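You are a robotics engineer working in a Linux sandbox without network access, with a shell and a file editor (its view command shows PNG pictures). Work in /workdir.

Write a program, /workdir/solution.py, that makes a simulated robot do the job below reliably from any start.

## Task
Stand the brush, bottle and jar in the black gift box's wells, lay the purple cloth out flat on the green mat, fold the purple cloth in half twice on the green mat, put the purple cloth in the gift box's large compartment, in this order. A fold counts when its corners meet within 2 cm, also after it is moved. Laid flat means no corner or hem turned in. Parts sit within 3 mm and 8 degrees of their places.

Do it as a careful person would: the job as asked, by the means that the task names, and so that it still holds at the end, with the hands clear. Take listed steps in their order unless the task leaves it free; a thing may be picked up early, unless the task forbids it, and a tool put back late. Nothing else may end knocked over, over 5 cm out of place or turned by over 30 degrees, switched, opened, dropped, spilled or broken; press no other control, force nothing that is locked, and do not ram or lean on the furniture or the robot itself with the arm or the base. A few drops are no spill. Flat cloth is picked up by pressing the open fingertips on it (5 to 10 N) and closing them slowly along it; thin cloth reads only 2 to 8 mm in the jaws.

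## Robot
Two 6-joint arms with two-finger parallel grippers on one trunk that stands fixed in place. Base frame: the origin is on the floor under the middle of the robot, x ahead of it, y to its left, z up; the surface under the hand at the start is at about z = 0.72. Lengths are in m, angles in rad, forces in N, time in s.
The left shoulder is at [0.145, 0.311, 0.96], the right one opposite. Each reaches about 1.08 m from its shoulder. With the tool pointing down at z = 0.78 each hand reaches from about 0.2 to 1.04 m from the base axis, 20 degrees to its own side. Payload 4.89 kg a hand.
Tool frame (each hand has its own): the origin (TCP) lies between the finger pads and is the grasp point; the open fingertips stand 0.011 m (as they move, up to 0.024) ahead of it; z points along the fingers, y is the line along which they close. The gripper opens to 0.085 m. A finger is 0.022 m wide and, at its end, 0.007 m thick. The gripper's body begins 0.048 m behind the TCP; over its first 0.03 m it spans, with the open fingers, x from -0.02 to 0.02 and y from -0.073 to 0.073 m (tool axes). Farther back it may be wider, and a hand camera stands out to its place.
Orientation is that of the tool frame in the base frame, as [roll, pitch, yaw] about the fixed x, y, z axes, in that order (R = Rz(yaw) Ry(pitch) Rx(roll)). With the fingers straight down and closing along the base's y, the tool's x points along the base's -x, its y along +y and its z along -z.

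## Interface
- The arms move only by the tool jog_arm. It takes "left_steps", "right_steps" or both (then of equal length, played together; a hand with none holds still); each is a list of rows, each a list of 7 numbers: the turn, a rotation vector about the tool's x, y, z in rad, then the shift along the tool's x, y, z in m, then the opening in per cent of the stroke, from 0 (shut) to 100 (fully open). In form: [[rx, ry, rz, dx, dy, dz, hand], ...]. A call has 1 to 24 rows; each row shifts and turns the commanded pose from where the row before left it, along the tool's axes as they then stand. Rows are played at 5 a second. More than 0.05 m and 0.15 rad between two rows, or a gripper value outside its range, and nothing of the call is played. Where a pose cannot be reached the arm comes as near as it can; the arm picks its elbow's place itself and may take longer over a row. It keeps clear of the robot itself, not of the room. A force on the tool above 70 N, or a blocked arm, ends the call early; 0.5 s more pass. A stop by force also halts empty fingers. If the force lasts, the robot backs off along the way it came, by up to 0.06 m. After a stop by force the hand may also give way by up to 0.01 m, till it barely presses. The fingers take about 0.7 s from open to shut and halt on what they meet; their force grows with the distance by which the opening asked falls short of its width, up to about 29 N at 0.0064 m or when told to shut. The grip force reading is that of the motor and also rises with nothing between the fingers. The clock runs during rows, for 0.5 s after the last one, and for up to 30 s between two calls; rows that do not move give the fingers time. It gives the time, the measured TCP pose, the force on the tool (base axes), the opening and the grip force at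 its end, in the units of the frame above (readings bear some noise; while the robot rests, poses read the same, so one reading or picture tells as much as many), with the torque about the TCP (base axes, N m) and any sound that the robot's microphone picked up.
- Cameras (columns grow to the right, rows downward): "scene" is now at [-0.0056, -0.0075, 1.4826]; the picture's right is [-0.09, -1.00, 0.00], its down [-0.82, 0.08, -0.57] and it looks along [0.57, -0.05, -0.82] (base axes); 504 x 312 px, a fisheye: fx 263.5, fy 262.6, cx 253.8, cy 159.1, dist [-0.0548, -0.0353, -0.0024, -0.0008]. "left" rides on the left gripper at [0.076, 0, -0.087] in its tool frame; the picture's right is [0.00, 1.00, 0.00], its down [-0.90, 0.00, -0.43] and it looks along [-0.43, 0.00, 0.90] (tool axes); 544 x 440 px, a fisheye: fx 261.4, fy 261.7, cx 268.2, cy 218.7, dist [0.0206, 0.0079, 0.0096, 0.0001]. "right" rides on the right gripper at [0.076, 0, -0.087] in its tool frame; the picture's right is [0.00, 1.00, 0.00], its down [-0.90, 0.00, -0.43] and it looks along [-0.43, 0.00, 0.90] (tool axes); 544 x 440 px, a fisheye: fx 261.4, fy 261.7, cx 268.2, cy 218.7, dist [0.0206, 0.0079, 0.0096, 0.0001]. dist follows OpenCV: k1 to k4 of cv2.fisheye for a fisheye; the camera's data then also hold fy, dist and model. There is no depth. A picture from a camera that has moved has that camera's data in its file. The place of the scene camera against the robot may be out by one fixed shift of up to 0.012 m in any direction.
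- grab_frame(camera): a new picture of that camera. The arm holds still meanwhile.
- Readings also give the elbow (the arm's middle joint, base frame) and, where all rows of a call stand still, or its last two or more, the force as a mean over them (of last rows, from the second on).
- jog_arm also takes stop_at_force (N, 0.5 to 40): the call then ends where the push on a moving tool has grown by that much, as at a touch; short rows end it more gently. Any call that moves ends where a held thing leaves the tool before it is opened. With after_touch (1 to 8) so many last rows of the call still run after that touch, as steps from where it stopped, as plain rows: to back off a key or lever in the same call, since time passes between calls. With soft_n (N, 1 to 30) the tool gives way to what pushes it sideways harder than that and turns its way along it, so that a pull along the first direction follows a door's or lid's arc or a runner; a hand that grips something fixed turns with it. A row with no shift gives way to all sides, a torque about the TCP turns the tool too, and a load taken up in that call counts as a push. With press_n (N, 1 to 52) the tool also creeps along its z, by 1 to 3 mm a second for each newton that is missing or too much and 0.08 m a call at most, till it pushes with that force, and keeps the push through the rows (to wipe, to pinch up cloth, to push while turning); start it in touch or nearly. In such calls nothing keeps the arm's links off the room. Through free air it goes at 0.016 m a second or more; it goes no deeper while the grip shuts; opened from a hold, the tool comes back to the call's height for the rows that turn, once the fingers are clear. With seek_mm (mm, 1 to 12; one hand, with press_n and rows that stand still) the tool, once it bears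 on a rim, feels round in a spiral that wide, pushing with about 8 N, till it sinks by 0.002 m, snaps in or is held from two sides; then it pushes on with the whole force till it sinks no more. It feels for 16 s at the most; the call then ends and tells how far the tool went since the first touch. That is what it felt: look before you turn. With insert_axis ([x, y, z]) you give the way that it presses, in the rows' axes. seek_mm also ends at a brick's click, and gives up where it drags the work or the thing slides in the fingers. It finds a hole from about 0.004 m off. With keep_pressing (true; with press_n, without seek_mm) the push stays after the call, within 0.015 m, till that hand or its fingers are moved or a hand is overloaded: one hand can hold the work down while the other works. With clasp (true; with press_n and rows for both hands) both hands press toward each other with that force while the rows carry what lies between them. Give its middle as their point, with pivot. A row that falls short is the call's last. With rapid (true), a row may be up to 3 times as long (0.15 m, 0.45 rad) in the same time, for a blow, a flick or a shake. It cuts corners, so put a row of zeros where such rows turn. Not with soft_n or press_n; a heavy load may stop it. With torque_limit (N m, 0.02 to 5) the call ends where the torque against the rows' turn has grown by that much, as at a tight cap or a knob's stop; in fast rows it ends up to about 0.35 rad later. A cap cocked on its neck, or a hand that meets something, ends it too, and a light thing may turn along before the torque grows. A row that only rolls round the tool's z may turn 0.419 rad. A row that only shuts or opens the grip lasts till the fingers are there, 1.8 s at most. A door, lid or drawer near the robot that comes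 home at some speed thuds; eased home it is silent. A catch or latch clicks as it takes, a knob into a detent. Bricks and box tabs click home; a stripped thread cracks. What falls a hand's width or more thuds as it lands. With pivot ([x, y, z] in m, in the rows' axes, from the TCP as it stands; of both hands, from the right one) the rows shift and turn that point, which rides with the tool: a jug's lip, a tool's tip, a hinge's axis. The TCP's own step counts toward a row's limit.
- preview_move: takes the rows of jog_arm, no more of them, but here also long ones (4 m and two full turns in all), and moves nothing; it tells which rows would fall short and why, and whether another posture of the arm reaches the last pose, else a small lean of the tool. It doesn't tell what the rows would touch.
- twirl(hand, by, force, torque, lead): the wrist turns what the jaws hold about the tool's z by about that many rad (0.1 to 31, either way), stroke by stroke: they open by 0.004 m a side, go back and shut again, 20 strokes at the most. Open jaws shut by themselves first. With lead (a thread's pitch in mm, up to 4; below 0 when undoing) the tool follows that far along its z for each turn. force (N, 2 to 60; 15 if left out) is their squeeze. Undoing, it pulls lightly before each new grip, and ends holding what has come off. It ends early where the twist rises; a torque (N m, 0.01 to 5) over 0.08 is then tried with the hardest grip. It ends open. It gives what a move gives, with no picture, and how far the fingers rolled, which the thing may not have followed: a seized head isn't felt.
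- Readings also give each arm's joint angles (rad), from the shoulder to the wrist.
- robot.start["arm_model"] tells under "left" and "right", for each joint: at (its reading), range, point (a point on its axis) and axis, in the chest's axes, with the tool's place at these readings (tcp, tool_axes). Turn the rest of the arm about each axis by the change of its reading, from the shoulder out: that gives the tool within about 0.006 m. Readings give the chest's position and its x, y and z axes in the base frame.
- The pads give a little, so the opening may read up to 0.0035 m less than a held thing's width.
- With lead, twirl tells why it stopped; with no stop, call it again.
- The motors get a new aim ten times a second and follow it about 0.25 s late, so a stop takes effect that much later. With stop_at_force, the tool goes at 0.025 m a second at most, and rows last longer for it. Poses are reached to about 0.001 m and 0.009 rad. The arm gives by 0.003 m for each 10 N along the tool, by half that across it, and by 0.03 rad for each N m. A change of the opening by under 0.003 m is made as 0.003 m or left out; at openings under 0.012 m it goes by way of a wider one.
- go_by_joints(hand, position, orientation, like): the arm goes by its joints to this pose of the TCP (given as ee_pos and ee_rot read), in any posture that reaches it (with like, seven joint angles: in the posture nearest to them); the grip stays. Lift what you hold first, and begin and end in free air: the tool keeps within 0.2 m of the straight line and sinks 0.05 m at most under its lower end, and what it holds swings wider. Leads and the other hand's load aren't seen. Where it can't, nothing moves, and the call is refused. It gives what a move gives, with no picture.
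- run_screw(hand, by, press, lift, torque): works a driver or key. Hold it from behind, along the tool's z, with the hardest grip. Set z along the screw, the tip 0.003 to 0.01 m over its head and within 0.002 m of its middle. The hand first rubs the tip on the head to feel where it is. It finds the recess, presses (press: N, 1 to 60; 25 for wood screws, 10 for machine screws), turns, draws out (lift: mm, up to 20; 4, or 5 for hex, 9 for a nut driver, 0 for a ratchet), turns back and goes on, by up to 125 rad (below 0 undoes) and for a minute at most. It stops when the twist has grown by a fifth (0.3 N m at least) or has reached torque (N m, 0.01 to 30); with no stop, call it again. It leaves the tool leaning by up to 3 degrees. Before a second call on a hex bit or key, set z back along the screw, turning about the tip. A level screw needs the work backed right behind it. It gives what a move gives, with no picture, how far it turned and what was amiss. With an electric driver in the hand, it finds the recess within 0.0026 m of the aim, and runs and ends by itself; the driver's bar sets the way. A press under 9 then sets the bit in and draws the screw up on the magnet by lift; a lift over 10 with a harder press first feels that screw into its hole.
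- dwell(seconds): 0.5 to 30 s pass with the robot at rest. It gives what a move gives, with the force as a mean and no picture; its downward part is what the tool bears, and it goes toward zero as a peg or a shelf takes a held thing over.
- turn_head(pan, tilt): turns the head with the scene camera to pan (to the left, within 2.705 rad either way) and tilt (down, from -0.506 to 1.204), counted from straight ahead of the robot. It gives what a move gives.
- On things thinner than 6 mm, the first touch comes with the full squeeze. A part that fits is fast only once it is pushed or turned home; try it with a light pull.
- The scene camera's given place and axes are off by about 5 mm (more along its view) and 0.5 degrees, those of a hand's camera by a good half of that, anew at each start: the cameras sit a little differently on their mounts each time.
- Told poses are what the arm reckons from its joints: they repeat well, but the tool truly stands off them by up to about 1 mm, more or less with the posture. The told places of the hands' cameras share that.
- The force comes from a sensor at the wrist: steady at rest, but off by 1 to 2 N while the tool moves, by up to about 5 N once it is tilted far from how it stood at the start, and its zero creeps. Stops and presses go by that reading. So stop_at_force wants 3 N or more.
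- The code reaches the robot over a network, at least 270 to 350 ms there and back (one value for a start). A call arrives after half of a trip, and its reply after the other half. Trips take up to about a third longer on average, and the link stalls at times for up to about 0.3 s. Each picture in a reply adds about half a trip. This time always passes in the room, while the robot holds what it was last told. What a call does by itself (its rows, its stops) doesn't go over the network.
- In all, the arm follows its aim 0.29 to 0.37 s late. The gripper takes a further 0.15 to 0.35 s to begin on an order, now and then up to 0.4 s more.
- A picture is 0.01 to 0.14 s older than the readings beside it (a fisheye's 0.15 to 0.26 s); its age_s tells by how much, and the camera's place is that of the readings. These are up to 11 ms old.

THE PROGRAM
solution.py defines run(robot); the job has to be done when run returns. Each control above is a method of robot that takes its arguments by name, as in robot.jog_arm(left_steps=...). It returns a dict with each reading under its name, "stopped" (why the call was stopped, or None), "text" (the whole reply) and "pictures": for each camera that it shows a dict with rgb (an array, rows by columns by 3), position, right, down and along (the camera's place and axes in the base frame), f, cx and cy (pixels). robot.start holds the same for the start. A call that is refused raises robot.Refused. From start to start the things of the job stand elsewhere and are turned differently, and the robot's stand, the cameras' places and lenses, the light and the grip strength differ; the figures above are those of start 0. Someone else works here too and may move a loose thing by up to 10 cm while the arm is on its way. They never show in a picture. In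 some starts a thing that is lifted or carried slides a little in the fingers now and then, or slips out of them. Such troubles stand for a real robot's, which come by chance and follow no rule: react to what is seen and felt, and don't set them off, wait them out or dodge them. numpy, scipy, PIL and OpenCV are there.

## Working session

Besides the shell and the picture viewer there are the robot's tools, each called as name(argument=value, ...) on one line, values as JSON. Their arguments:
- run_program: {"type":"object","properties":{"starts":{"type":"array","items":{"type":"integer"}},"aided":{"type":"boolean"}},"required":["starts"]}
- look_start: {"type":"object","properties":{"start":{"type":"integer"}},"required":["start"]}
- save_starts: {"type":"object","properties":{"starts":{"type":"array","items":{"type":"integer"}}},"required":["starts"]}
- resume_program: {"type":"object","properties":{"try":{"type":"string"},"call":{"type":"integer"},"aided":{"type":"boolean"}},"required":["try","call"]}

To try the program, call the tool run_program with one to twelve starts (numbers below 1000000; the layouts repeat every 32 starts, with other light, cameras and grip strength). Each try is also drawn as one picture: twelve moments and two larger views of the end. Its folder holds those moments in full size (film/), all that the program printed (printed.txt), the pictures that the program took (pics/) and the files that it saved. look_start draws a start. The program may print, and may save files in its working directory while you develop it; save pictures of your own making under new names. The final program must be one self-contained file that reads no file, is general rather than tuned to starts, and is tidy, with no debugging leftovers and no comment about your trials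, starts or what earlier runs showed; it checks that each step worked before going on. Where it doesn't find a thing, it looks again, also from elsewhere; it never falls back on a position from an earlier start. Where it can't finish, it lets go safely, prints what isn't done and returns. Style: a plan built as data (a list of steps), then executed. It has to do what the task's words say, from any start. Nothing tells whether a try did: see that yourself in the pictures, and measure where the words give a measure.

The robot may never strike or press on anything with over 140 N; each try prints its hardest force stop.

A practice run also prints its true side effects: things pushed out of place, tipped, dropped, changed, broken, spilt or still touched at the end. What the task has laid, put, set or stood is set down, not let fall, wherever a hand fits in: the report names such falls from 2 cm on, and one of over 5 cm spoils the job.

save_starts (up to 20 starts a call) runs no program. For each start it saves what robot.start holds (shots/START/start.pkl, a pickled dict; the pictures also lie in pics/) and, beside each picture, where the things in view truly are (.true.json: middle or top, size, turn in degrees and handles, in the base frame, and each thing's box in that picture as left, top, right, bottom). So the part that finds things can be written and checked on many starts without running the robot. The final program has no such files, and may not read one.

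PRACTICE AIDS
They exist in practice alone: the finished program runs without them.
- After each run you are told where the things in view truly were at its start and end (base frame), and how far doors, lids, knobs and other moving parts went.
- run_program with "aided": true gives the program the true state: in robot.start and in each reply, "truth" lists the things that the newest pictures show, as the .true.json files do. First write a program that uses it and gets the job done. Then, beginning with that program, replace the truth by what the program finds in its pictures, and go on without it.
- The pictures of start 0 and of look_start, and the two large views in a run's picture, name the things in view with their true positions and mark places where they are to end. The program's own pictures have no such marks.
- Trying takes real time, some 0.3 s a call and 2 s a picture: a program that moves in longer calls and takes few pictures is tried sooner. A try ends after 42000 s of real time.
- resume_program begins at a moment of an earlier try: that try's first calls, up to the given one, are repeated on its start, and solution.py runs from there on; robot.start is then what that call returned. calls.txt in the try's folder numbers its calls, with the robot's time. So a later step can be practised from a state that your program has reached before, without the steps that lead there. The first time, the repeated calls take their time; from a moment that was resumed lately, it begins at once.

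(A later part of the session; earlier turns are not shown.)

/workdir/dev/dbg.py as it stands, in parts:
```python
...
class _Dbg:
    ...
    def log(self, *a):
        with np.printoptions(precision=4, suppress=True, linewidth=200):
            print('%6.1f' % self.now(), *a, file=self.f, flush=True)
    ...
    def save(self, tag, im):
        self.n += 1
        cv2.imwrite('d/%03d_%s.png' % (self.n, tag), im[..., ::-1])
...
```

View /workdir/v/a.png

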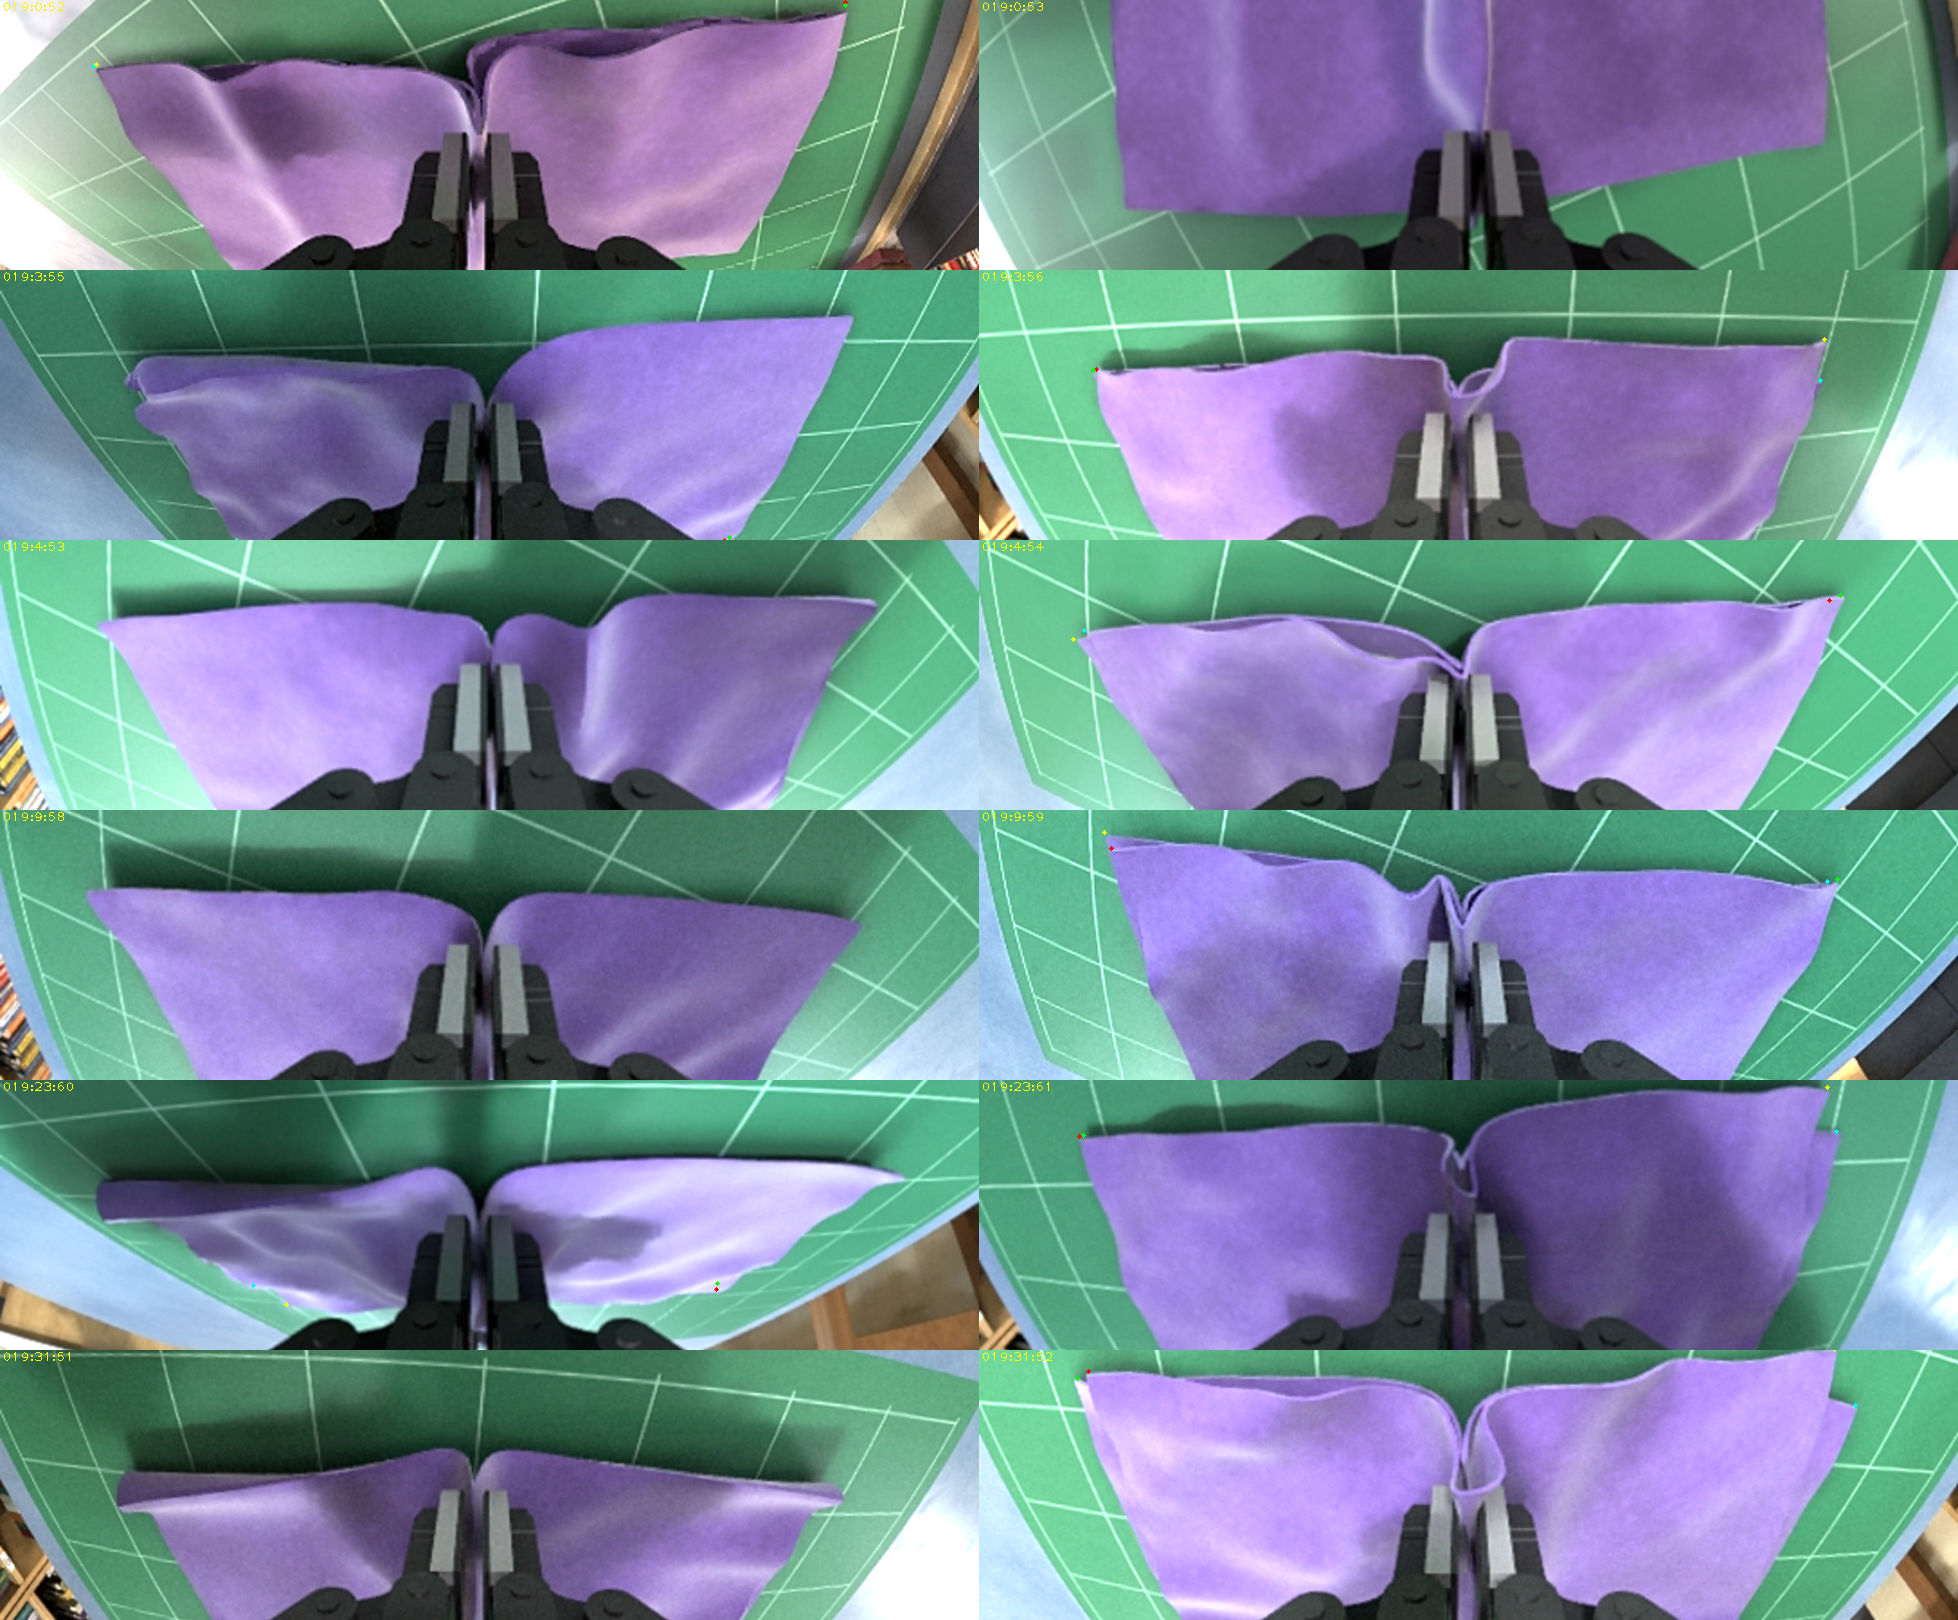

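```bash
cd /workdir; ls runs | sed 's/_start.*//' | sort | uniq -c | tr '\n' ' '; echo; for d in runs/016_*; do echo "== $d"; grep -E "FOLDED|pinched|hanging|carried|fold2|V |variant" $d/log.txt | sed -E 's/ v [0-9]+//; s/, /,/g; s/  +/ /g' | cut -c1-140 | head -12; done | head -120; grep -n "^ *[0-9]* " runs/019_start0/calls.txt | awk '$0 ~ /39[0-4]\./' | cut -c1-200 | head
```

```text
      1 003       1 004       1 005       6 006       8 007       1 008      12 009      12 010       8 011      12 012      12 013       1 014       1 015      12 016       2 017      12 018      12 019 
== runs/016_start0
 111.2 {'unpinch': 4,'iron': 0,'two': 0.53,'corner': (0.009,0.05),'cap': 640,'fold1': (0.02,0.05,7,0.0),'fold2': [(0.0,0.055,6),(0.0,0.07,18
 339.9 pinched1 [0.0025,0.0025] [[-126,149,-12],[120,139,-13],[130,-150,-13],[-124,-143,-11]]
 342.8 hanging1 [0.0025,0.0025] [[-6,146,-131],[-2,133,-124],[16,-151,-133],[5,-141,-127]]
 350.1 carried1 [0.0025,0.0025] [[-129,147,-6],[-121,140,-7],[-127,-154,-8],[-129,-144,-2]]
 365.7 FOLDED1 [(11,[-9,7,0]),(12,[-2,10,6])]
 389.4 fold2 pinch 0.0 0.055 6
 389.4 pinched2 [0.0027] [[104,70,-42],[98,62,-43],[-125,66,-43],[-102,66,-39]]
 389.4 FOLDED1 [(10,[6,8,1]),(23,[23,0,4])]
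 392.1 hanging2 [0.0027] [[13,68,-120],[10,55,-115],[-32,53,-149],[-24,54,-120]]
 398.9 carried2 [0.0032] [[-99,78,-13],[-110,62,-13],[-140,72,-13],[-114,69,-4]]
 413.2 fold2 open 0.28 top 40 sides [19 32 28 20] [[-170,4,1],[-154,-7,1],[-165,-37,1],[-161,-11,10]]
 413.2 FOLDED2 41 [[17,8,1],[6,-8,1],[-24,2,1],[2,-1,10]]
== runs/016_start13
 117.8 {'unpinch': 8,'iron': 9,'two': 0.53,'corner': (0.009,0.05),'cap': 640,'fold1': (0.02,0.05,10,0.45),'fold2': [(0.0,0.055,12),(0.0,0.08
 544.7 pinched1 [0.0023,0.0023] [[129,153,-9],[131,-140,-7],[-126,-148,-11],[-130,142,-4]]
 547.3 hanging1 [0.0023,0.0023] [[2,151,-133],[5,-142,-133],[0,-145,-131],[-10,142,-133]]
 554.0 carried1 [0.0023,0.0023] [[-125,154,-18],[-128,-144,-18],[-128,-145,-15],[-130,144,-9]]
 569.5 FOLDED1 [(13,[5,8,-9]),(3,[0,1,-3])]
 589.4 fold2 pinch 0.0 0.055 12
 589.4 pinched2 [0.0072] [[120,67,-44],[-111,75,-44],[-112,74,-41],[101,74,-35]]
 589.4 FOLDED1 [(22,[19,-7,-9]),(3,[1,1,-3])]
 591.8 hanging2 [0.0072] [[4,60,-140],[-13,56,-137],[-29,62,-121],[7,70,-116]]
 598.1 carried2 [0.0072] [[-130,66,-21],[-131,67,-19],[-117,82,-16],[-98,76,-21]]
 612.3 fold2 open 0.27 top 24 sides [ 2 20 20 33] [[137,-44,1],[138,-45,2],[152,-31,5],[146,-12,1]]
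 612.3 FOLDED2 34 [[-11,-7,1],[-12,-6,2],[2,9,5],[21,3,1]]
== runs/016_start16
 104.9 {'unpinch': 4,'iron': 0,'two': 0.53,'corner': (0.012,0.046),'cap': 640,'fold1': (0.035,0.05,6,0.0),'fold2': [(0.035,0.06,10),(0.055,0
== runs/016_start19
 101.1 {'unpinch': 8,'iron': 4,'two': 0.53,'corner': (0.012,0.046),'cap': 640,'fold1': (0.02,0.05,7,0.0),'fold2': [(0.0,0.055,3),(-0.03,0.05
== runs/016_start20
 122.5 {'unpinch': 4,'iron': 9,'two': 0.53,'corner': (0.009,0.05),'cap': 640,'fold1': (0.02,0.05,10,0.45),'fold2': [(0.0,0.055,6),(0.0,0.07,
== runs/016_start21
 121.1 {'unpinch': 8,'iron': 0,'two': 0.53,'corner': (0.009,0.05),'cap': 640,'fold1': (0.035,0.05,6,0.0),'fold2': [(0.0,0.055,12),(0.0,0.08,
 421.4 pinched1 [0.0021,0.0097] [[-119,-148,-13],[122,-151,-10],[128,139,-11],[-112,141,-8]]
 424.0 hanging1 [0.0021,0.0097] [[-5,-142,-120],[6,-144,-128],[1,140,-129],[-2,144,-111]]
 430.8 carried1 [0.0021,0.0097] [[-126,-145,-8],[-120,-150,-8],[-129,142,-6],[-115,143,-1]]
 445.6 FOLDED1 [(8,[-6,5,0]),(16,[14,1,7])]
 466.4 fold2 pinch 0.0 0.055 12
 466.4 pinched2 [0.0028] [[-100,72,-44],[-113,67,-43],[113,60,-43],[106,47,-36]]
 466.4 FOLDED1 [(14,[13,5,-1]),(16,[-7,-13,7])]
 468.9 hanging2 [0.0028] [[-7,66,-117],[-13,54,-139],[17,54,-136],[20,35,-124]]
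 475.2 carried2 [0.0028] [[-116,75,-12],[-134,62,-12],[-129,49,-12],[-116,36,-12]]
 490.0 fold2 open 0.28 top 27 sides [21 14 18 38] [[156,-51,1],[143,-68,1],[130,-63,1],[118,-49,1]]
 490.0 FOLDED2 38 [[8,19,1],[-10,7,1],[-6,-6,1],[8,-19,1]]
== runs/016_start25
 104.5 {'unpinch': 4,'iron': 4,'two': 0.53,'corner': (0.012,0.046),'cap': 640,'fold1': (0.02,0.05,7,0.0),'fold2': [(0.035,0.06,10),(0.055,0.
== runs/016_start31
 102.1 {'unpinch': 8,'iron': 9,'two': 0.53,'corner': (0.012,0.046),'cap': 640,'fold1': (0.03,0.06,7,0.45),'fold2': [(0.0,0.055,3),(-0.03,0.0
 490.0 pinched1 [0.0027,0.0027] [[113,142,-7],[-119,129,-11],[-111,-162,-13],[112,-152,-10]]
 492.8 hanging1 [0.0027,0.0027] [[19,138,-112],[-29,116,-114],[-24,-168,-102],[-1,-144,-117]]
 500.0 carried1 [0.0027,0.0027] [[-99,143,-16],[-124,120,-14],[-108,-167,-18],[-103,-148,-17]]
 515.0 FOLDED1 [(33,[25,22,-1]),(20,[6,19,1])]
 533.2 fold2 pinch 0.0 0.055 3
 533.2 pinched2 [0.0027] [[122,47,-44],[99,73,-43],[-117,80,-44],[-108,69,-44]]
 533.2 FOLDED1 [(35,[24,-26,-1]),(14,[9,-11,0])]
 535.8 hanging2 [0.0027] [[12,57,-133],[26,74,-109],[6,83,-116],[-4,54,-134]]
 542.7 carried2 [0.0027] [[-117,60,-21],[-93,72,-21],[-117,86,-21],[-133,57,-21]]
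 558.9 fold2 open 0.28 top 26 sides [28 30 31 16] [[100,-103,1],[115,-79,1],[127,-107,1],[98,-119,1]]
 558.9 FOLDED2 43 [[-2,-9,1],[23,4,1],[-4,17,1],[-17,-11,1]]
== runs/016_start4
 104.7 {'unpinch': 8,'iron': 4,'two': 0.53,'corner': (0.009,0.05),'cap': 640,'fold1': (0.03,0.06,7,0.45),'fold2': [(0.0,0.055,12),(0.0,0.08,
 435.9 pinched1 [0.0027,0.0023] [[-116,147,-8],[-112,-148,-13],[114,-154,-13],[114,139,-7]]
 438.5 hanging1 [0.0027,0.0023] [[-18,146,-117],[-25,-140,-113],[2,-151,-118],[9,139,-117]]
 445.3 carried1 [0.0027,0.0023] [[-115,148,-14],[-114,-145,-17],[-111,-152,-17],[-109,143,-18]]
 460.2 FOLDED1 [(9,[-7,4,4]),(8,[-4,7,0])]
 481.7 fold2 pinch 0.0 0.055 12
 481.7 pinched2 [0.0031] [[103,80,-39],[-90,83,-43],[-98,80,-43],[100,73,-43]]
 481.7 FOLDED1 [(9,[3,7,4]),(9,[8,3,0])]
 484.2 hanging2 [0.0031] [[21,79,-112],[-52,47,-107],[-33,70,-107],[13,54,-122]]
 490.7 carried2 [0.0031] [[-93,86,-22],[-113,77,-17],[-102,92,-21],[-116,60,-20]]
 505.4 fold2 open 0.26 top 36 sides [22 18 36 36] [[133,-48,1],[124,-68,5],[139,-58,1],[106,-71,3]]
 505.4 FOLDED2 36 [[13,7,1],[-7,-1,5],[3,13,1],[-10,-19,3]]
== runs/016_start6
 99.8 {'unpinch': 4,'iron': 9,'two': 0.53,'corner': (0.012,0.046),'cap': 640,'fold1': (0.02,0.05,10,0.45),'fold2': [(0.035,0.06,10),(0.055,0
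== runs/016_start8
 104.4 {'unpinch': 8,'iron': 0,'two': 0.53,'corner': (0.012,0.046),'cap': 640,'fold1': (0.035,0.05,6,0.0),'fold2': [(0.0,0.055,3),(-0.03,0.0
 330.0 pinched1 [0.0029,0.002] [[-120,-145,-13],[125,-134,-4],[112,153,-13],[-112,148,-13]]
 332.6 hanging1 [0.0029,0.002] [[1,-146,-127],[14,-130,-127],[-8,151,-105],[-48,131,-106]]
 339.3 carried1 [0.0029,0.002] [[-129,-141,-6],[-125,-128,-9],[-89,160,-7],[-114,153,-9]]
 354.0 FOLDED1 [(13,[-3,-13,3]),(30,[-28,-12,-3])]
 370.1 fold2 pinch 0.0 0.055 3
 370.1 pinched2 [0.0032] [[-116,75,-42],[-111,71,-44],[118,49,-40],[100,75,-44]]
 370.1 FOLDED1 [(7,[-5,4,2]),(31,[-17,26,-4])]
 372.5 hanging2 [0.0032] [[-44,52,-123],[8,57,-134],[20,43,-136],[11,57,-125]]
 379.5 carried2 [0.0032] [[-122,86,-10],[-125,70,-13],[-120,52,-13],[-102,71,-11]]
 393.0 fold2 open 0.28 top 40 sides [15 19 26 26] [[-169,-27,3],[-154,-29,1],[-136,-24,1],[-154,-6,3]]
 393.0 FOLDED2 33 [[-6,16,3],[-8,1,1],[-2,-17,1],[15,1,3]]
== runs/016_start9
 101.7 {'unpinch': 4,'iron': 4,'two': 0.53,'corner': (0.009,0.05),'cap': 640,'fold1': (0.03,0.06,7,0.45),'fold2': [(0.0,0.055,6),(0.0,0.07,1
146:146 391.8 s jog_arm
147:147 393.5 s jog_arm
```

```bash
cd /workdir; FLOW=1 python dev/grid.py 019 200 'heap|kite|hem' 6,10,16,19,25; for s in 6 10 16 19 25; do echo "== $s"; grep -E "heap|kite|hem|span|TROUBLE|nip" runs/019_start$s/log.txt | sed -E 's/ v [0-9]+//; s/, /,/g; s/  +/ /g; s/ top.*//; s/array\(\[[^]]*\]\),//g; s/np.float64//g' | cut -c1-70 | awk '{$1=int($1); printf "%s | ", $0}'; echo; done
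```

```text
(2000, 1200)
== 6
119 heap open 0.2 | 131 nip [('left',0.0026,True)] | 147 kite open 0.41 | 161 nip [('right',0.0023,True)] | 167 span 0.303 0.349 | 191 best hem 1.08 idle 0 (0.62,(0.79)) | 191 hem open 0.48 | 206 nip [('left',0.005,False),('right',0.0026,True)] | 217 nip [('left',0.0033,True)] | 223 span 0.169 0.194 | 248 best hem 0.64 idle 0 (-1.57,(0.37)) | 248 hem open 0.54 | 265 nip [('left',0.0033,True),('right',0.002,True)] | 273 span 0.192 0.221 | 304 best hem 0.54 idle 1 (1.47,(0.67)) | 304 hem open 0.57 | 322 nip [('left',0.002,True),('right',0.0033,True)] | 329 span 0.195 0.207 | 350 best hem 1.41 idle 2 (-1.16,(0.7)) | 350 hem open 0.56 | 367 nip [('left',0.0033,True),('right',0.002,True)] | 374 span 0.209 0.229 | 396 heap open 0.54 | 413 nip [('left',0.0033,True)] | 428 kite open 0.47 | 441 nip [('right',0.002,True)] | 447 span 0.318 0.369 | 470 best hem 0.93 idle 0 (-0.56,(0.62)) | 470 hem open 0.52 | 486 nip [('left',0.0033,True),('right',0.0076,True)] | 490 TROUBLE the purple cloth slipped from the fingers | 509 kite open 0.28 | 523 nip [('right',0.0073,True)] | 528 span 0.155 0.176 | 554 best hem 3.0 idle 1 None | 554 heap open 0.39 | 571 nip [('left',0.0023,True)] | 586 kite open 0.39 | 599 nip [('right',0.0023,True)] | 605 span 0.32 0.363 | 
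== 10
126 heap open 0.19 | 139 nip [('right',0.0048,True)] | 156 kite open 0.3 | 170 nip [('left',0.0048,True)] | 177 span 0.149 0.19 | 205 TROUBLE an arm was held up on its way | 213 heap open 0.3 | 228 nip [('right',0.0026,True)] | 245 kite open 0.39 | 258 nip [('left',0.0026,True)] | 265 span 0.264 0.327 | 289 best hem 1.94 idle 0 (0.62,(1.29)) | 289 hem open 0.48 | 307 nip [('left',0.0016,True),('right',0.0026,True)] | 314 span 0.175 0.216 | 341 best hem 2.94 idle 0 (1.61,(2.49)) | 341 hem open 0.51 | 360 nip [('left',0.0029,True),('right',0.0032,True)] | 369 span 0.152 0.196 | 394 best hem 1.94 idle 1 (1.24,(1.25)) | 394 hem open 0.52 | 413 nip [('left',0.0032,True),('right',0.0019,True)] | 420 span 0.182 0.193 | 444 best hem 3.0 idle 2 None | 444 heap open 0.49 | 458 nip [('right',0.0029,True)] | 476 kite open 0.31 | 490 nip [('left',0.0029,True)] | 497 span 0.262 0.315 | 523 best hem 3.0 idle 0 None | 523 heap open 0.32 | 539 nip [('right',0.0016,True)] | 555 kite open 0.27 | 568 nip [('left',0.0051,True)] | 574 span 0.261 0.298 | 
== 16
132 best hem 3.0 idle 0 None | 132 heap open 0.3 | 146 nip [('right',0.0101,True)] | 163 kite open 0.26 | 177 nip [('left',0.0027,True)] | 185 span 0.223 0.299 | 211 best hem 1.66 idle 0 (0.76,(0.93)) | 211 hem open 0.46 | 229 nip [('left',0.0055,False),('right',0.0027,True)] | 240 nip [('left',0.0039,True)] | 247 span 0.183 0.208 | 273 best hem 1.94 idle 0 (-0.12,(1.93)) | 273 hem open 0.8 | 291 nip [('left',0.0027,True),('right',0.002,True)] | 297 span 0.157 0.18 | 323 best hem 1.32 idle 0 (-1.44,(0.44)) | 323 hem open 0.84 | 343 nip [('left',0.0023,True),('right',0.0016,True)] | 347 TROUBLE it slipped from the fingers | 377 best hem 3.0 idle 1 None | 377 heap open 0.36 | 397 nip [('right',0.0027,True)] | 414 kite open 0.48 | 428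 nip [('left',0.0031,True)] | 435 span 0.2 0.224 | 461 best hem 1.97 idle 0 (-0.45,(1.12)) | 461 hem open 0.34 | 479 nip [('left',0.0035,True),('right',0.0066,False)] | 491 nip [('right',0.0043,True)] | 498 span 0.187 0.246 | 524 heap open 0.29 | 538 nip [('right',0.0023,True)] | 555 kite open 0.56 | 569 nip [('left',0.0023,True)] | 577 span 0.242 0.298 | 
== 19
129 best hem 3.0 idle 0 None | 129 heap open 0.29 | 143 nip [('right',0.002,True)] | 160 kite open 0.34 | 173 nip [('left',0.002,True)] | 180 span 0.271 0.331 | 207 best hem 2.04 idle 0 (0.78,(1.25)) | 207 hem open 0.49 | 225 nip [('left',0.0023,True),('right',0.0032,True)] | 233 span 0.173 0.214 | 259 best hem 3.0 idle 1 None | 259 heap open 0.49 | 278 nip [('right',0.0075,True)] | 296 kite open 0.38 | 309 nip [('left',0.0041,True)] | 316 span 0.259 0.314 | 341 best hem 3.0 idle 0 None | 341 heap open 0.36 | 354 nip [('right',0.0035,True)] | 372 kite open 0.39 | 386 nip [('left',0.0029,True)] | 394 span 0.254 0.311 | 420 best hem 3.0 idle 0 None | 420 heap open 0.37 | 438 nip [('right',0.0052,True)] | 456 kite open 0.27 | 456 TROUBLE there is no room to pinch the purple cloth | 468 heap open 0.28 | 483 nip [('right',0.0043,True)] | 503 kite open 0.3 | 517 nip [('left',0.0043,True)] | 525 span 0.216 0.285 | 552 heap open 0.29 | 571 nip [('right',0.0052,True)] | 590 kite open 0.41 | 604 nip [('left',0.0032,True)] | 611 span 0.227 0.266 | 
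== 25
145 heap open 0.21 | 159 nip [('left',0.0051,True)] | 175 kite open 0.39 | 189 nip [('right',0.0041,False)] | 200 nip [('right',0.0032,True)] | 209 span 0.189 0.286 | 232 best hem 2.87 idle 0 (-0.13,(1.3)) | 232 hem open 0.33 | 248 nip [('left',0.0027,True),('right',0.0041,True)] | 255 span 0.225 0.274 | 279 best hem 3.0 idle 1 None | 279 heap open 0.33 | 301 nip [('left',0.0024,True)] | 317 kite open 0.42 | 330 nip [('right',0.0027,True)] | 337 span 0.267 0.316 | 360 best hem 2.56 idle 0 (-0.68,(2.14)) | 360 hem open 0.44 | 377 nip [('left',0.0032,True),('right',0.0032,True)] | 383 span 0.169 0.187 | 409 best hem 1.72 idle 0 (1.44,(1.51)) | 409 hem open 0.49 | 426 nip [('left',0.0019,True),('right',0.0043,True)] | 433 span 0.193 0.219 | 459 best hem 2.08 idle 1 (-1.25,(1.94)) | 459 hem open 0.48 | 475 nip [('left',0.0043,True),('right',0.0084,True)] | 482 span 0.187 0.202 | 508 best hem 1.79 idle 2 (1.12,(1.28)) | 508 hem open 0.5 | 525 nip [('left',0.0024,True),('right',0.0049,True)] | 531 span 0.21 0.216 | 556 heap open 0.49 | 575 nip [('left',0.0032,True)] | 590 kite open 0.38 | 603 nip [('right',0.0,False)] | 614 nip [('right',0.0041,True)] | 622 span 0.26 0.328 | 633 TROUBLE the purple cloth slipped from the fingers | 
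```

View /workdir/v/a.png

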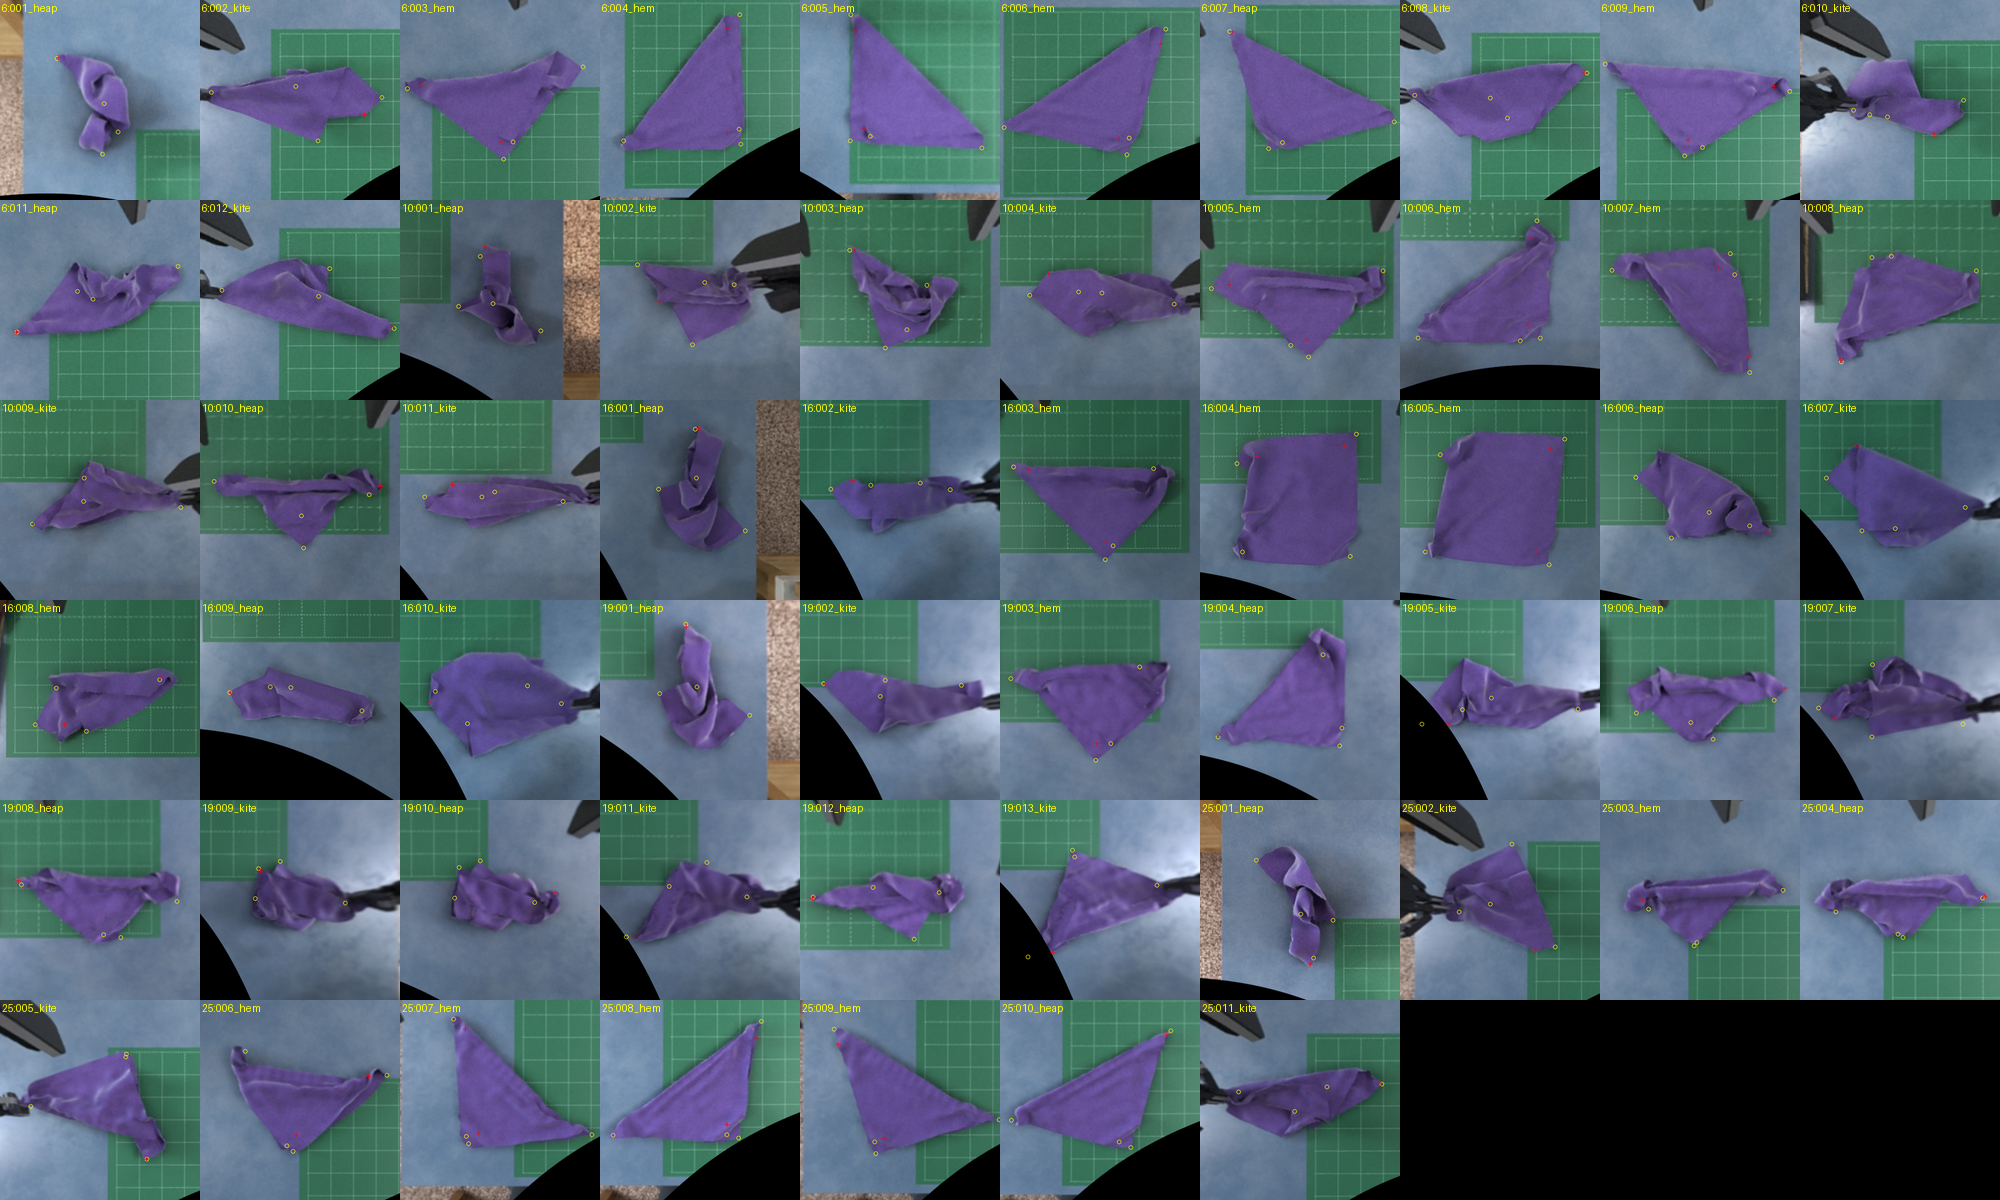

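```bash
cd /workdir; for r in 013 016 018; do echo "-- $r"; python t/flat.py $r | cut -c1-150; done; cat dev/off.py; grep -h " kite" runs/01[3689]_*/log.txt | wc -l; grep -h " kite" runs/013_start0/log.txt runs/016_start0/log.txt | head -3
```

```text
-- 013
4 
8 
9 
10 
13 
16 
19 
20 
21 
25 
27 
31 
-- 016
0 
4 
6 
8 
9 
13 
16 
19 
20 
21 
25 
31 
-- 018
"""offline helpers"""
import sys, json, pickle, glob, os
sys.path.insert(0, '/workdir/dev')
import numpy as np, cv2
from PIL import Image
NS = {}
class _N:
    def __getattr__(s, k): return lambda *a, **k: None
def load(*parts):
    NS['DBG'] = _N()
    for p in parts:
        exec(compile(open(f'/workdir/dev/{p}.py').read(), p + '.py', 'exec'), NS)
    return NS
def file_view(path):
    j = json.load(open(path + '.json'))
    j = j.get('camera', j)
    j['rgb'] = np.array(Image.open(path + '.png').convert('RGB'))
    v = NS['View'](j); v.opening = None if 'scene' in path else 100
    return v
def pkl_view(path):
    d = pickle.load(open(path, 'rb'))
    v = NS['View'].__new__(NS['View']); v.__dict__.update(d['view']); v.truth = d['truth']; v.readings = d['readings']
    return v
def show(ims, cols, name='/workdir/v/a.png', labels=None):
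    h = max(i.shape[0] for i in ims); w = max(i.shape[1] for i in ims)
    rows = (len(ims) + cols - 1) // cols
    W = np.zeros((rows * h, cols * w, 3), np.uint8)
    for k, i in enumerate(ims):
        if i.ndim == 2: i = np.dstack([i] * 3)
        i = np.ascontiguousarray(i.astype(np.uint8))
        if labels: cv2.putText(i, str(labels[k]), (2, 11), cv2.FONT_HERSHEY_PLAIN, 0.9, (255, 255, 0), 1)
        W[(k // cols) * h:(k // cols) * h + i.shape[0], (k % cols) * w:(k % cols) * w + i.shape[1]] = i
    cv2.imwrite(name, W[..., ::-1]); print(W.shape)
106
 157.8 kite v 25 open 0.43 top 31 sides [ 26 244 174 110] [[-266, -17, 1], [-266, -43, 1], [-258, -287, 9], [-221, -117, 4]]
 502.4 kite v 51 open 0.25 top 31 sides [48 66 33 49] [[-328, -211, 8], [-290, -240, 15], [-355, -249, 6], [-324, -259, 1]]
 546.8 kite v 53 open 0.3 top 43 sides [ 44 191 103  71] [[-283, -259, 13], [-242, -276, 13], [-288, -91, 6], [-265, -191, 1]]Traceback (most recent call last):
  File "/workdir/t/flat.py", line 14, in <module>
    if k[1]=='rough': s+='(%.0f)'%float(L[i+1].split('flaw')[1])
                                        ~~~~~~~~~~~~~~~~~~~~^^^
IndexError: list index out of range
grep: runs/013_start0/log.txt: No such file or directory
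```

```bash
cd /workdir; python - <<'E'
import glob,re,os
from PIL import Image, ImageDraw
fs=[]
for r in ('016','018','019'):
    for d in sorted(glob.glob(f'runs/{r}_*'),key=lambda r:int(re.findall(r'start(\d+)',r)[0])):
        k=sorted(glob.glob(d+'/d/*kite*.png'))
        fs+=[(r+':'+d.split('start')[1]+':'+os.path.basename(f)[:3],f) for f in k[:1]]
c=220;n=9
W=Image.new('RGB',(c*n,c*((len(fs)+n-1)//n)))
for i,(l,f) in enumerate(fs):
    im=Image.open(f).convert('RGB').resize((c,c),Image.LANCZOS).point(lambda x:min(255,int(x*1.4))); ImageDraw.Draw(im).text((2,2),l,fill=(255,255,0)); W.paste(im,(i%n*c,i//n*c))
W.save('v/a.png'); print(W.size)
E
```

```text
(1980, 880)
```

View /workdir/v/a.png

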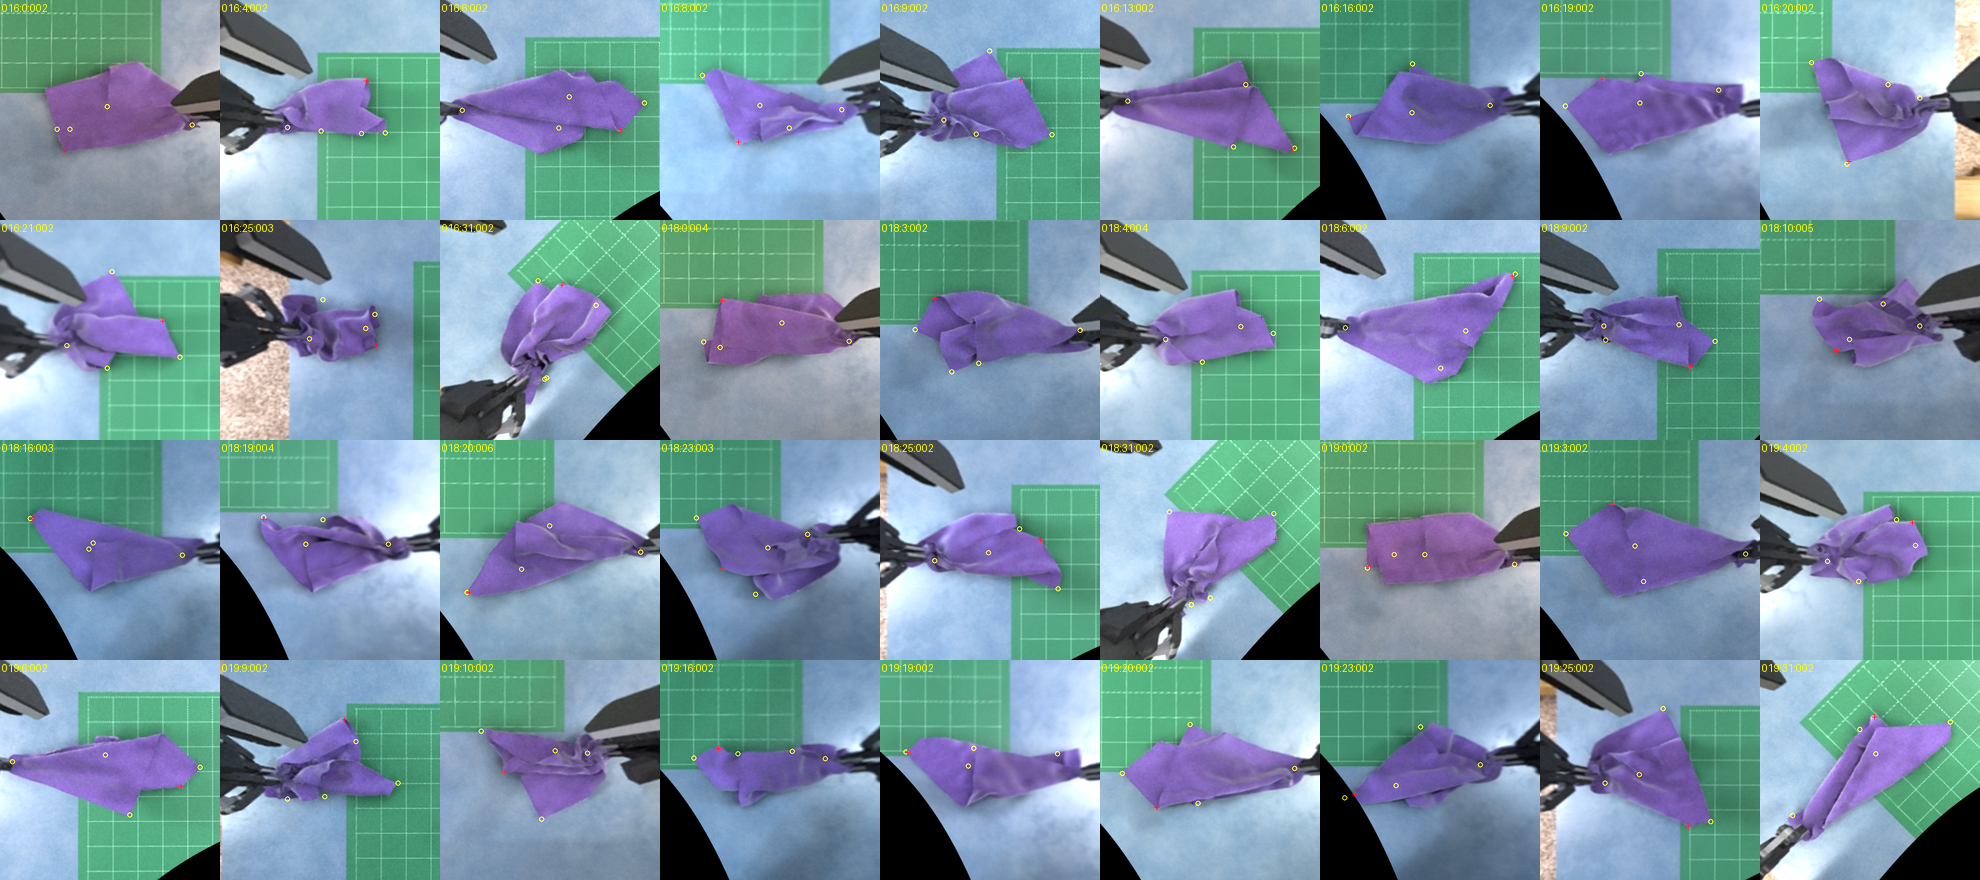

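```bash
cd /workdir; cat > t/trans.py <<'E'
import glob,re,sys,numpy as np,ast
rows=[]
for r in sys.argv[1:]:
  for d in sorted(glob.glob(f'runs/{r}_*'),key=lambda r:int(re.findall(r'start(\d+)',r)[0])):
    ev=[]
    for l in open(d+'/log.txt'):
        k=l.split()
        if len(k)<3: continue
        if k[1] in('heap','kite','hem','rough','flat') and 'open' in k:
            c=np.array(ast.literal_eval(l[l.index('[['):])); dg=min(np.linalg.norm(c[0]-c[2]),np.linalg.norm(c[1]-c[3]))
            ev.append('%s%d/%d'%(dict(heap='P',kite='K',hem='H',rough='R',flat='F')[k[1]],100*float(k[k.index('open')+1]),dg) if k[1] in('hem','heap') else '%s%d'%(k[1][0].upper(),100*float(k[k.index('open')+1])))
        elif k[1]=='span': ev.append('s%d'%(1000*float(k[3])))
        elif k[1]=='TROUBLE': ev.append('!'+('slip' if 'slip' in l else 'miss' if 'miss' in l else 'x'))
        if k[1]=='FLAT': break
    print(r,d.split('start')[1],' '.join(ev))
E
python t/trans.py 016 018 019
```

```text
016 0 P18/71 K43 s236 H55/294 s224 H96/381 s219 R97 P25/32 K25 !x P28/41 K30 s193 P30/155 K28 s192
016 4 P21/92 K21 s166 H47/163 s148 H72/265 s223 H68/300 s207 R97
016 6 P20/76 K45 s354 H47/51 s180 H50/36 s226 P36/52 K41 s167 P28/29 K41 s296 H47/49 s210 P52/40 K31 s275 P36/56 K34 s314 H40/54 s188
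016 8 P24/106 K28 s248 H35/39 s213 H74/220 s205 R96 P28/21 K25 !x P28/16 K37 s244 H49/212 s216 H77/278 s191
016 9 P18/64 K35 s182 H43/229 s192 H77/310 !x H75/301 s178 H76/300 !slip K35 s238 H31/94 s163 !slip P39/152 K39 s273 P46/193 K35 s202
016 13 P19/72 K40 s334 H52/160 s208 H88/356 s227 H95/383 s214 R97 H97/385 s215 H89/336 s207 !slip R95
016 16 P30/86 K36 s330 H61/130 s197 H89/320 s212 H93/350 s210 H91/352 s213 H94/351 s215 P92/351 K36 s211 H70/304 s165 H82/311 s221 !slip
016 19 P28/83 K41 s298 H57/164 s222 H96/390 s217 R94 H94/380 s220 H93/369 s210 R91 H91/327 s221 H93/365 s204 R94 H94/345 s204 H92/362 s207 R97 !x
016 20 P19/66 K34 !x P38/161 K31 s241 H57/293 s219 H94/377 s216 R96 H96/384 s211 R92 H92/360 s215 H93/345 s217 R95 H95/363 s202 H95/345 s208
016 21 P23/101 K34 s236 H40/158 s199 H83/322 s209 H94/373 s207 R96
016 25 P21/75 !slip P19/89 K21 s153 P21/133 K35 s159 P22/74 K36 s205 H56/219 s231 H62/267 s167 H68/289 s163 H77/312 s186 H77/279 s186 P79/315 K38 s317
016 31 P19/62 K31 s169 H39/193 s222 H44/160 s129 H68/235 s189 H76/345 s202 R95
018 0 !x !x !x !x P18/71 K39 s255 H62/280 s230 !slip H92/373 s215 R96 R93 R94 R95 R93 H93/396 s228 !slip K39 s265 H65/231 s231 H96/383 s226 R93 R95 R93 R96 R95 H95/398 s217 R95
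018 3 P20/95 K38 s308 H62/98 s222 H100/408 s222 R98 R96 R93 R97 P28/60 K41 s352 H43/10 s193 H43/3 s214 H47/3 !x !x H47/3 !x !x H47/3 !x !x
018 4 P21/92 K30 s226 H50/225 s209 R94 R97 R98 P24/17 K19 !x P20/36 K24 !x P25/13 K45 s261 P41/30 K34 s339 H52/83 s205 H52/91 s210 H51/74 s237 P51/81 K43 s337
018 6 P20/76 K46 s331 H45/23 s198 H47/17 s212 P48/4 K34 s316 H49/67 s219 H55/70 s192 H76/278 s223 R96 H93/388 s231 R93 H93/364 s217 H96/357 s209 H92/360 s208 H94/353 s207 !slip H91/355 s200 H90/341 s192 H92/340 s200 R92 H92/320 s207 R93 H93/323 s219
018 9 !miss P18/64 K27 s219 H31/64 s197 H65/270 s172 H79/331 s219 R96 R94 !slip R94 H69/324 s219 R93 !slip R99 P26/22 K19 !x P21/16 K40 s291 H59/163 s221 R97 !slip
018 10 P19/76 K31 s211 P36/145 K32 s258 H50/88 s216 H92/375 s205 R95 R97 R96 R92 R93 H93/394 s220 R95 R99
018 16 P30/86 K35 s340 H44/35 s218 P51/34 K44 s264 H41/36 s207 H64/144 s210 R98 H98/393 !miss R93 H95/396 s232 H98/397 s209 R97 R94 H94/396 s216 R99 R94 R94 H97/399 s215 R98 R98
018 19 P28/83 K30 s294 H42/78 s195 H82/354 s196 H86/369 s209 H93/369 s224 R93 H93/345 s207 H96/392 s219 R96 !x !x R99 !x H96/400 !miss H93/378 s213 H99/403 s223 R98 R98 R100 !x
018 20 !slip !x P19/66 K41 s360 P34/109 K32 s213 P35/166 K28 s210 H75/331 s207 R95 R96 R98
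018 23 P18/74 K37 s239 H49/152 s223 H94/389 s230 R94 R99 R100 !x H48/290 s216 H47/273 s207 H39/39 s222 H86/268 s222 H92/357 s217 H94/357 s219 H96/384 s225 R93 H93/356 s234 !slip H88/353 s217 R94 R98
018 25 !slip !slip P21/75 K32 s241 H56/243 s208 R95 !x R96 R92 !slip R96 H92/393 !miss H91/391 s223 H98/404 s211 R97 R99
018 31 P19/62 K33 s203 P26/155 K37 s287 H49/93 !slip K35 s290 H60/203 s225 R93 R95 R98 !x !x !x !x !x !x
019 0 P18/71 K39 s271 H43/232 s229 H73/228 s216 R96 R96 R98 F98 !miss F96 !x !x !x !x !x
019 3 P20/95 K46 s289 H50/77 s216 R93 R95 R97 R97 R98 F98 !x !x !x
019 4 P21/92 K30 s204 H44/175 s221 H93/392 s215 R97 R100 R97 R97 F97 !x !x !x !x
019 6 P20/76 K41 s349 H48/44 s194 H54/36 s221 H56/49 s207 H56/41 s229 P54/43 K47 s369 H52/43 !slip K28 s176 P39/42 K39 s363
019 9 P18/64 K28 s149 P45/168 K36 s237 H54/186 s194 H85/355 s231 H85/338 !miss H81/334 s202 R94 R97 R98 F98
019 10 P19/76 K30 s190 !x P30/62 K39 s327 H48/46 s216 H51/46 s196 H52/47 s193 P49/42 K31 s315 P32/71 K27 s298
019 16 P30/86 K26 s299 H46/35 s208 H80/322 s180 H84/339 !slip P36/99 K48 s224 H34/116 s246 P28/45 K56 s298
019 19 P28/83 K34 s331 H49/48 s214 P49/40 K38 s314 P36/63 K39 s311 P37/42 K27 !x P28/99 K30 s285 P28/145 K41 s266
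019 20 P19/66 K42 s302 H72/225 s211 R96 R99 R99 R100 F100 !x !x
019 23 P18/74 K31 s271 H44/43 s244 P44/54 K38 s228 H69/284 s220 R98 H98/405 s218 R100 R99 R100 F100 !x !x !x !x !x
019 25 P21/75 K39 s286 H33/10 s274 P33/26 K42 s316 H44/19 s187 H49/17 s219 H48/25 s202 H50/26 s216 P49/29 K38 s328 !slip
019 31 P19/62 K35 s228 H38/109 s303 H45/131 s218 R99 R99 F99
```

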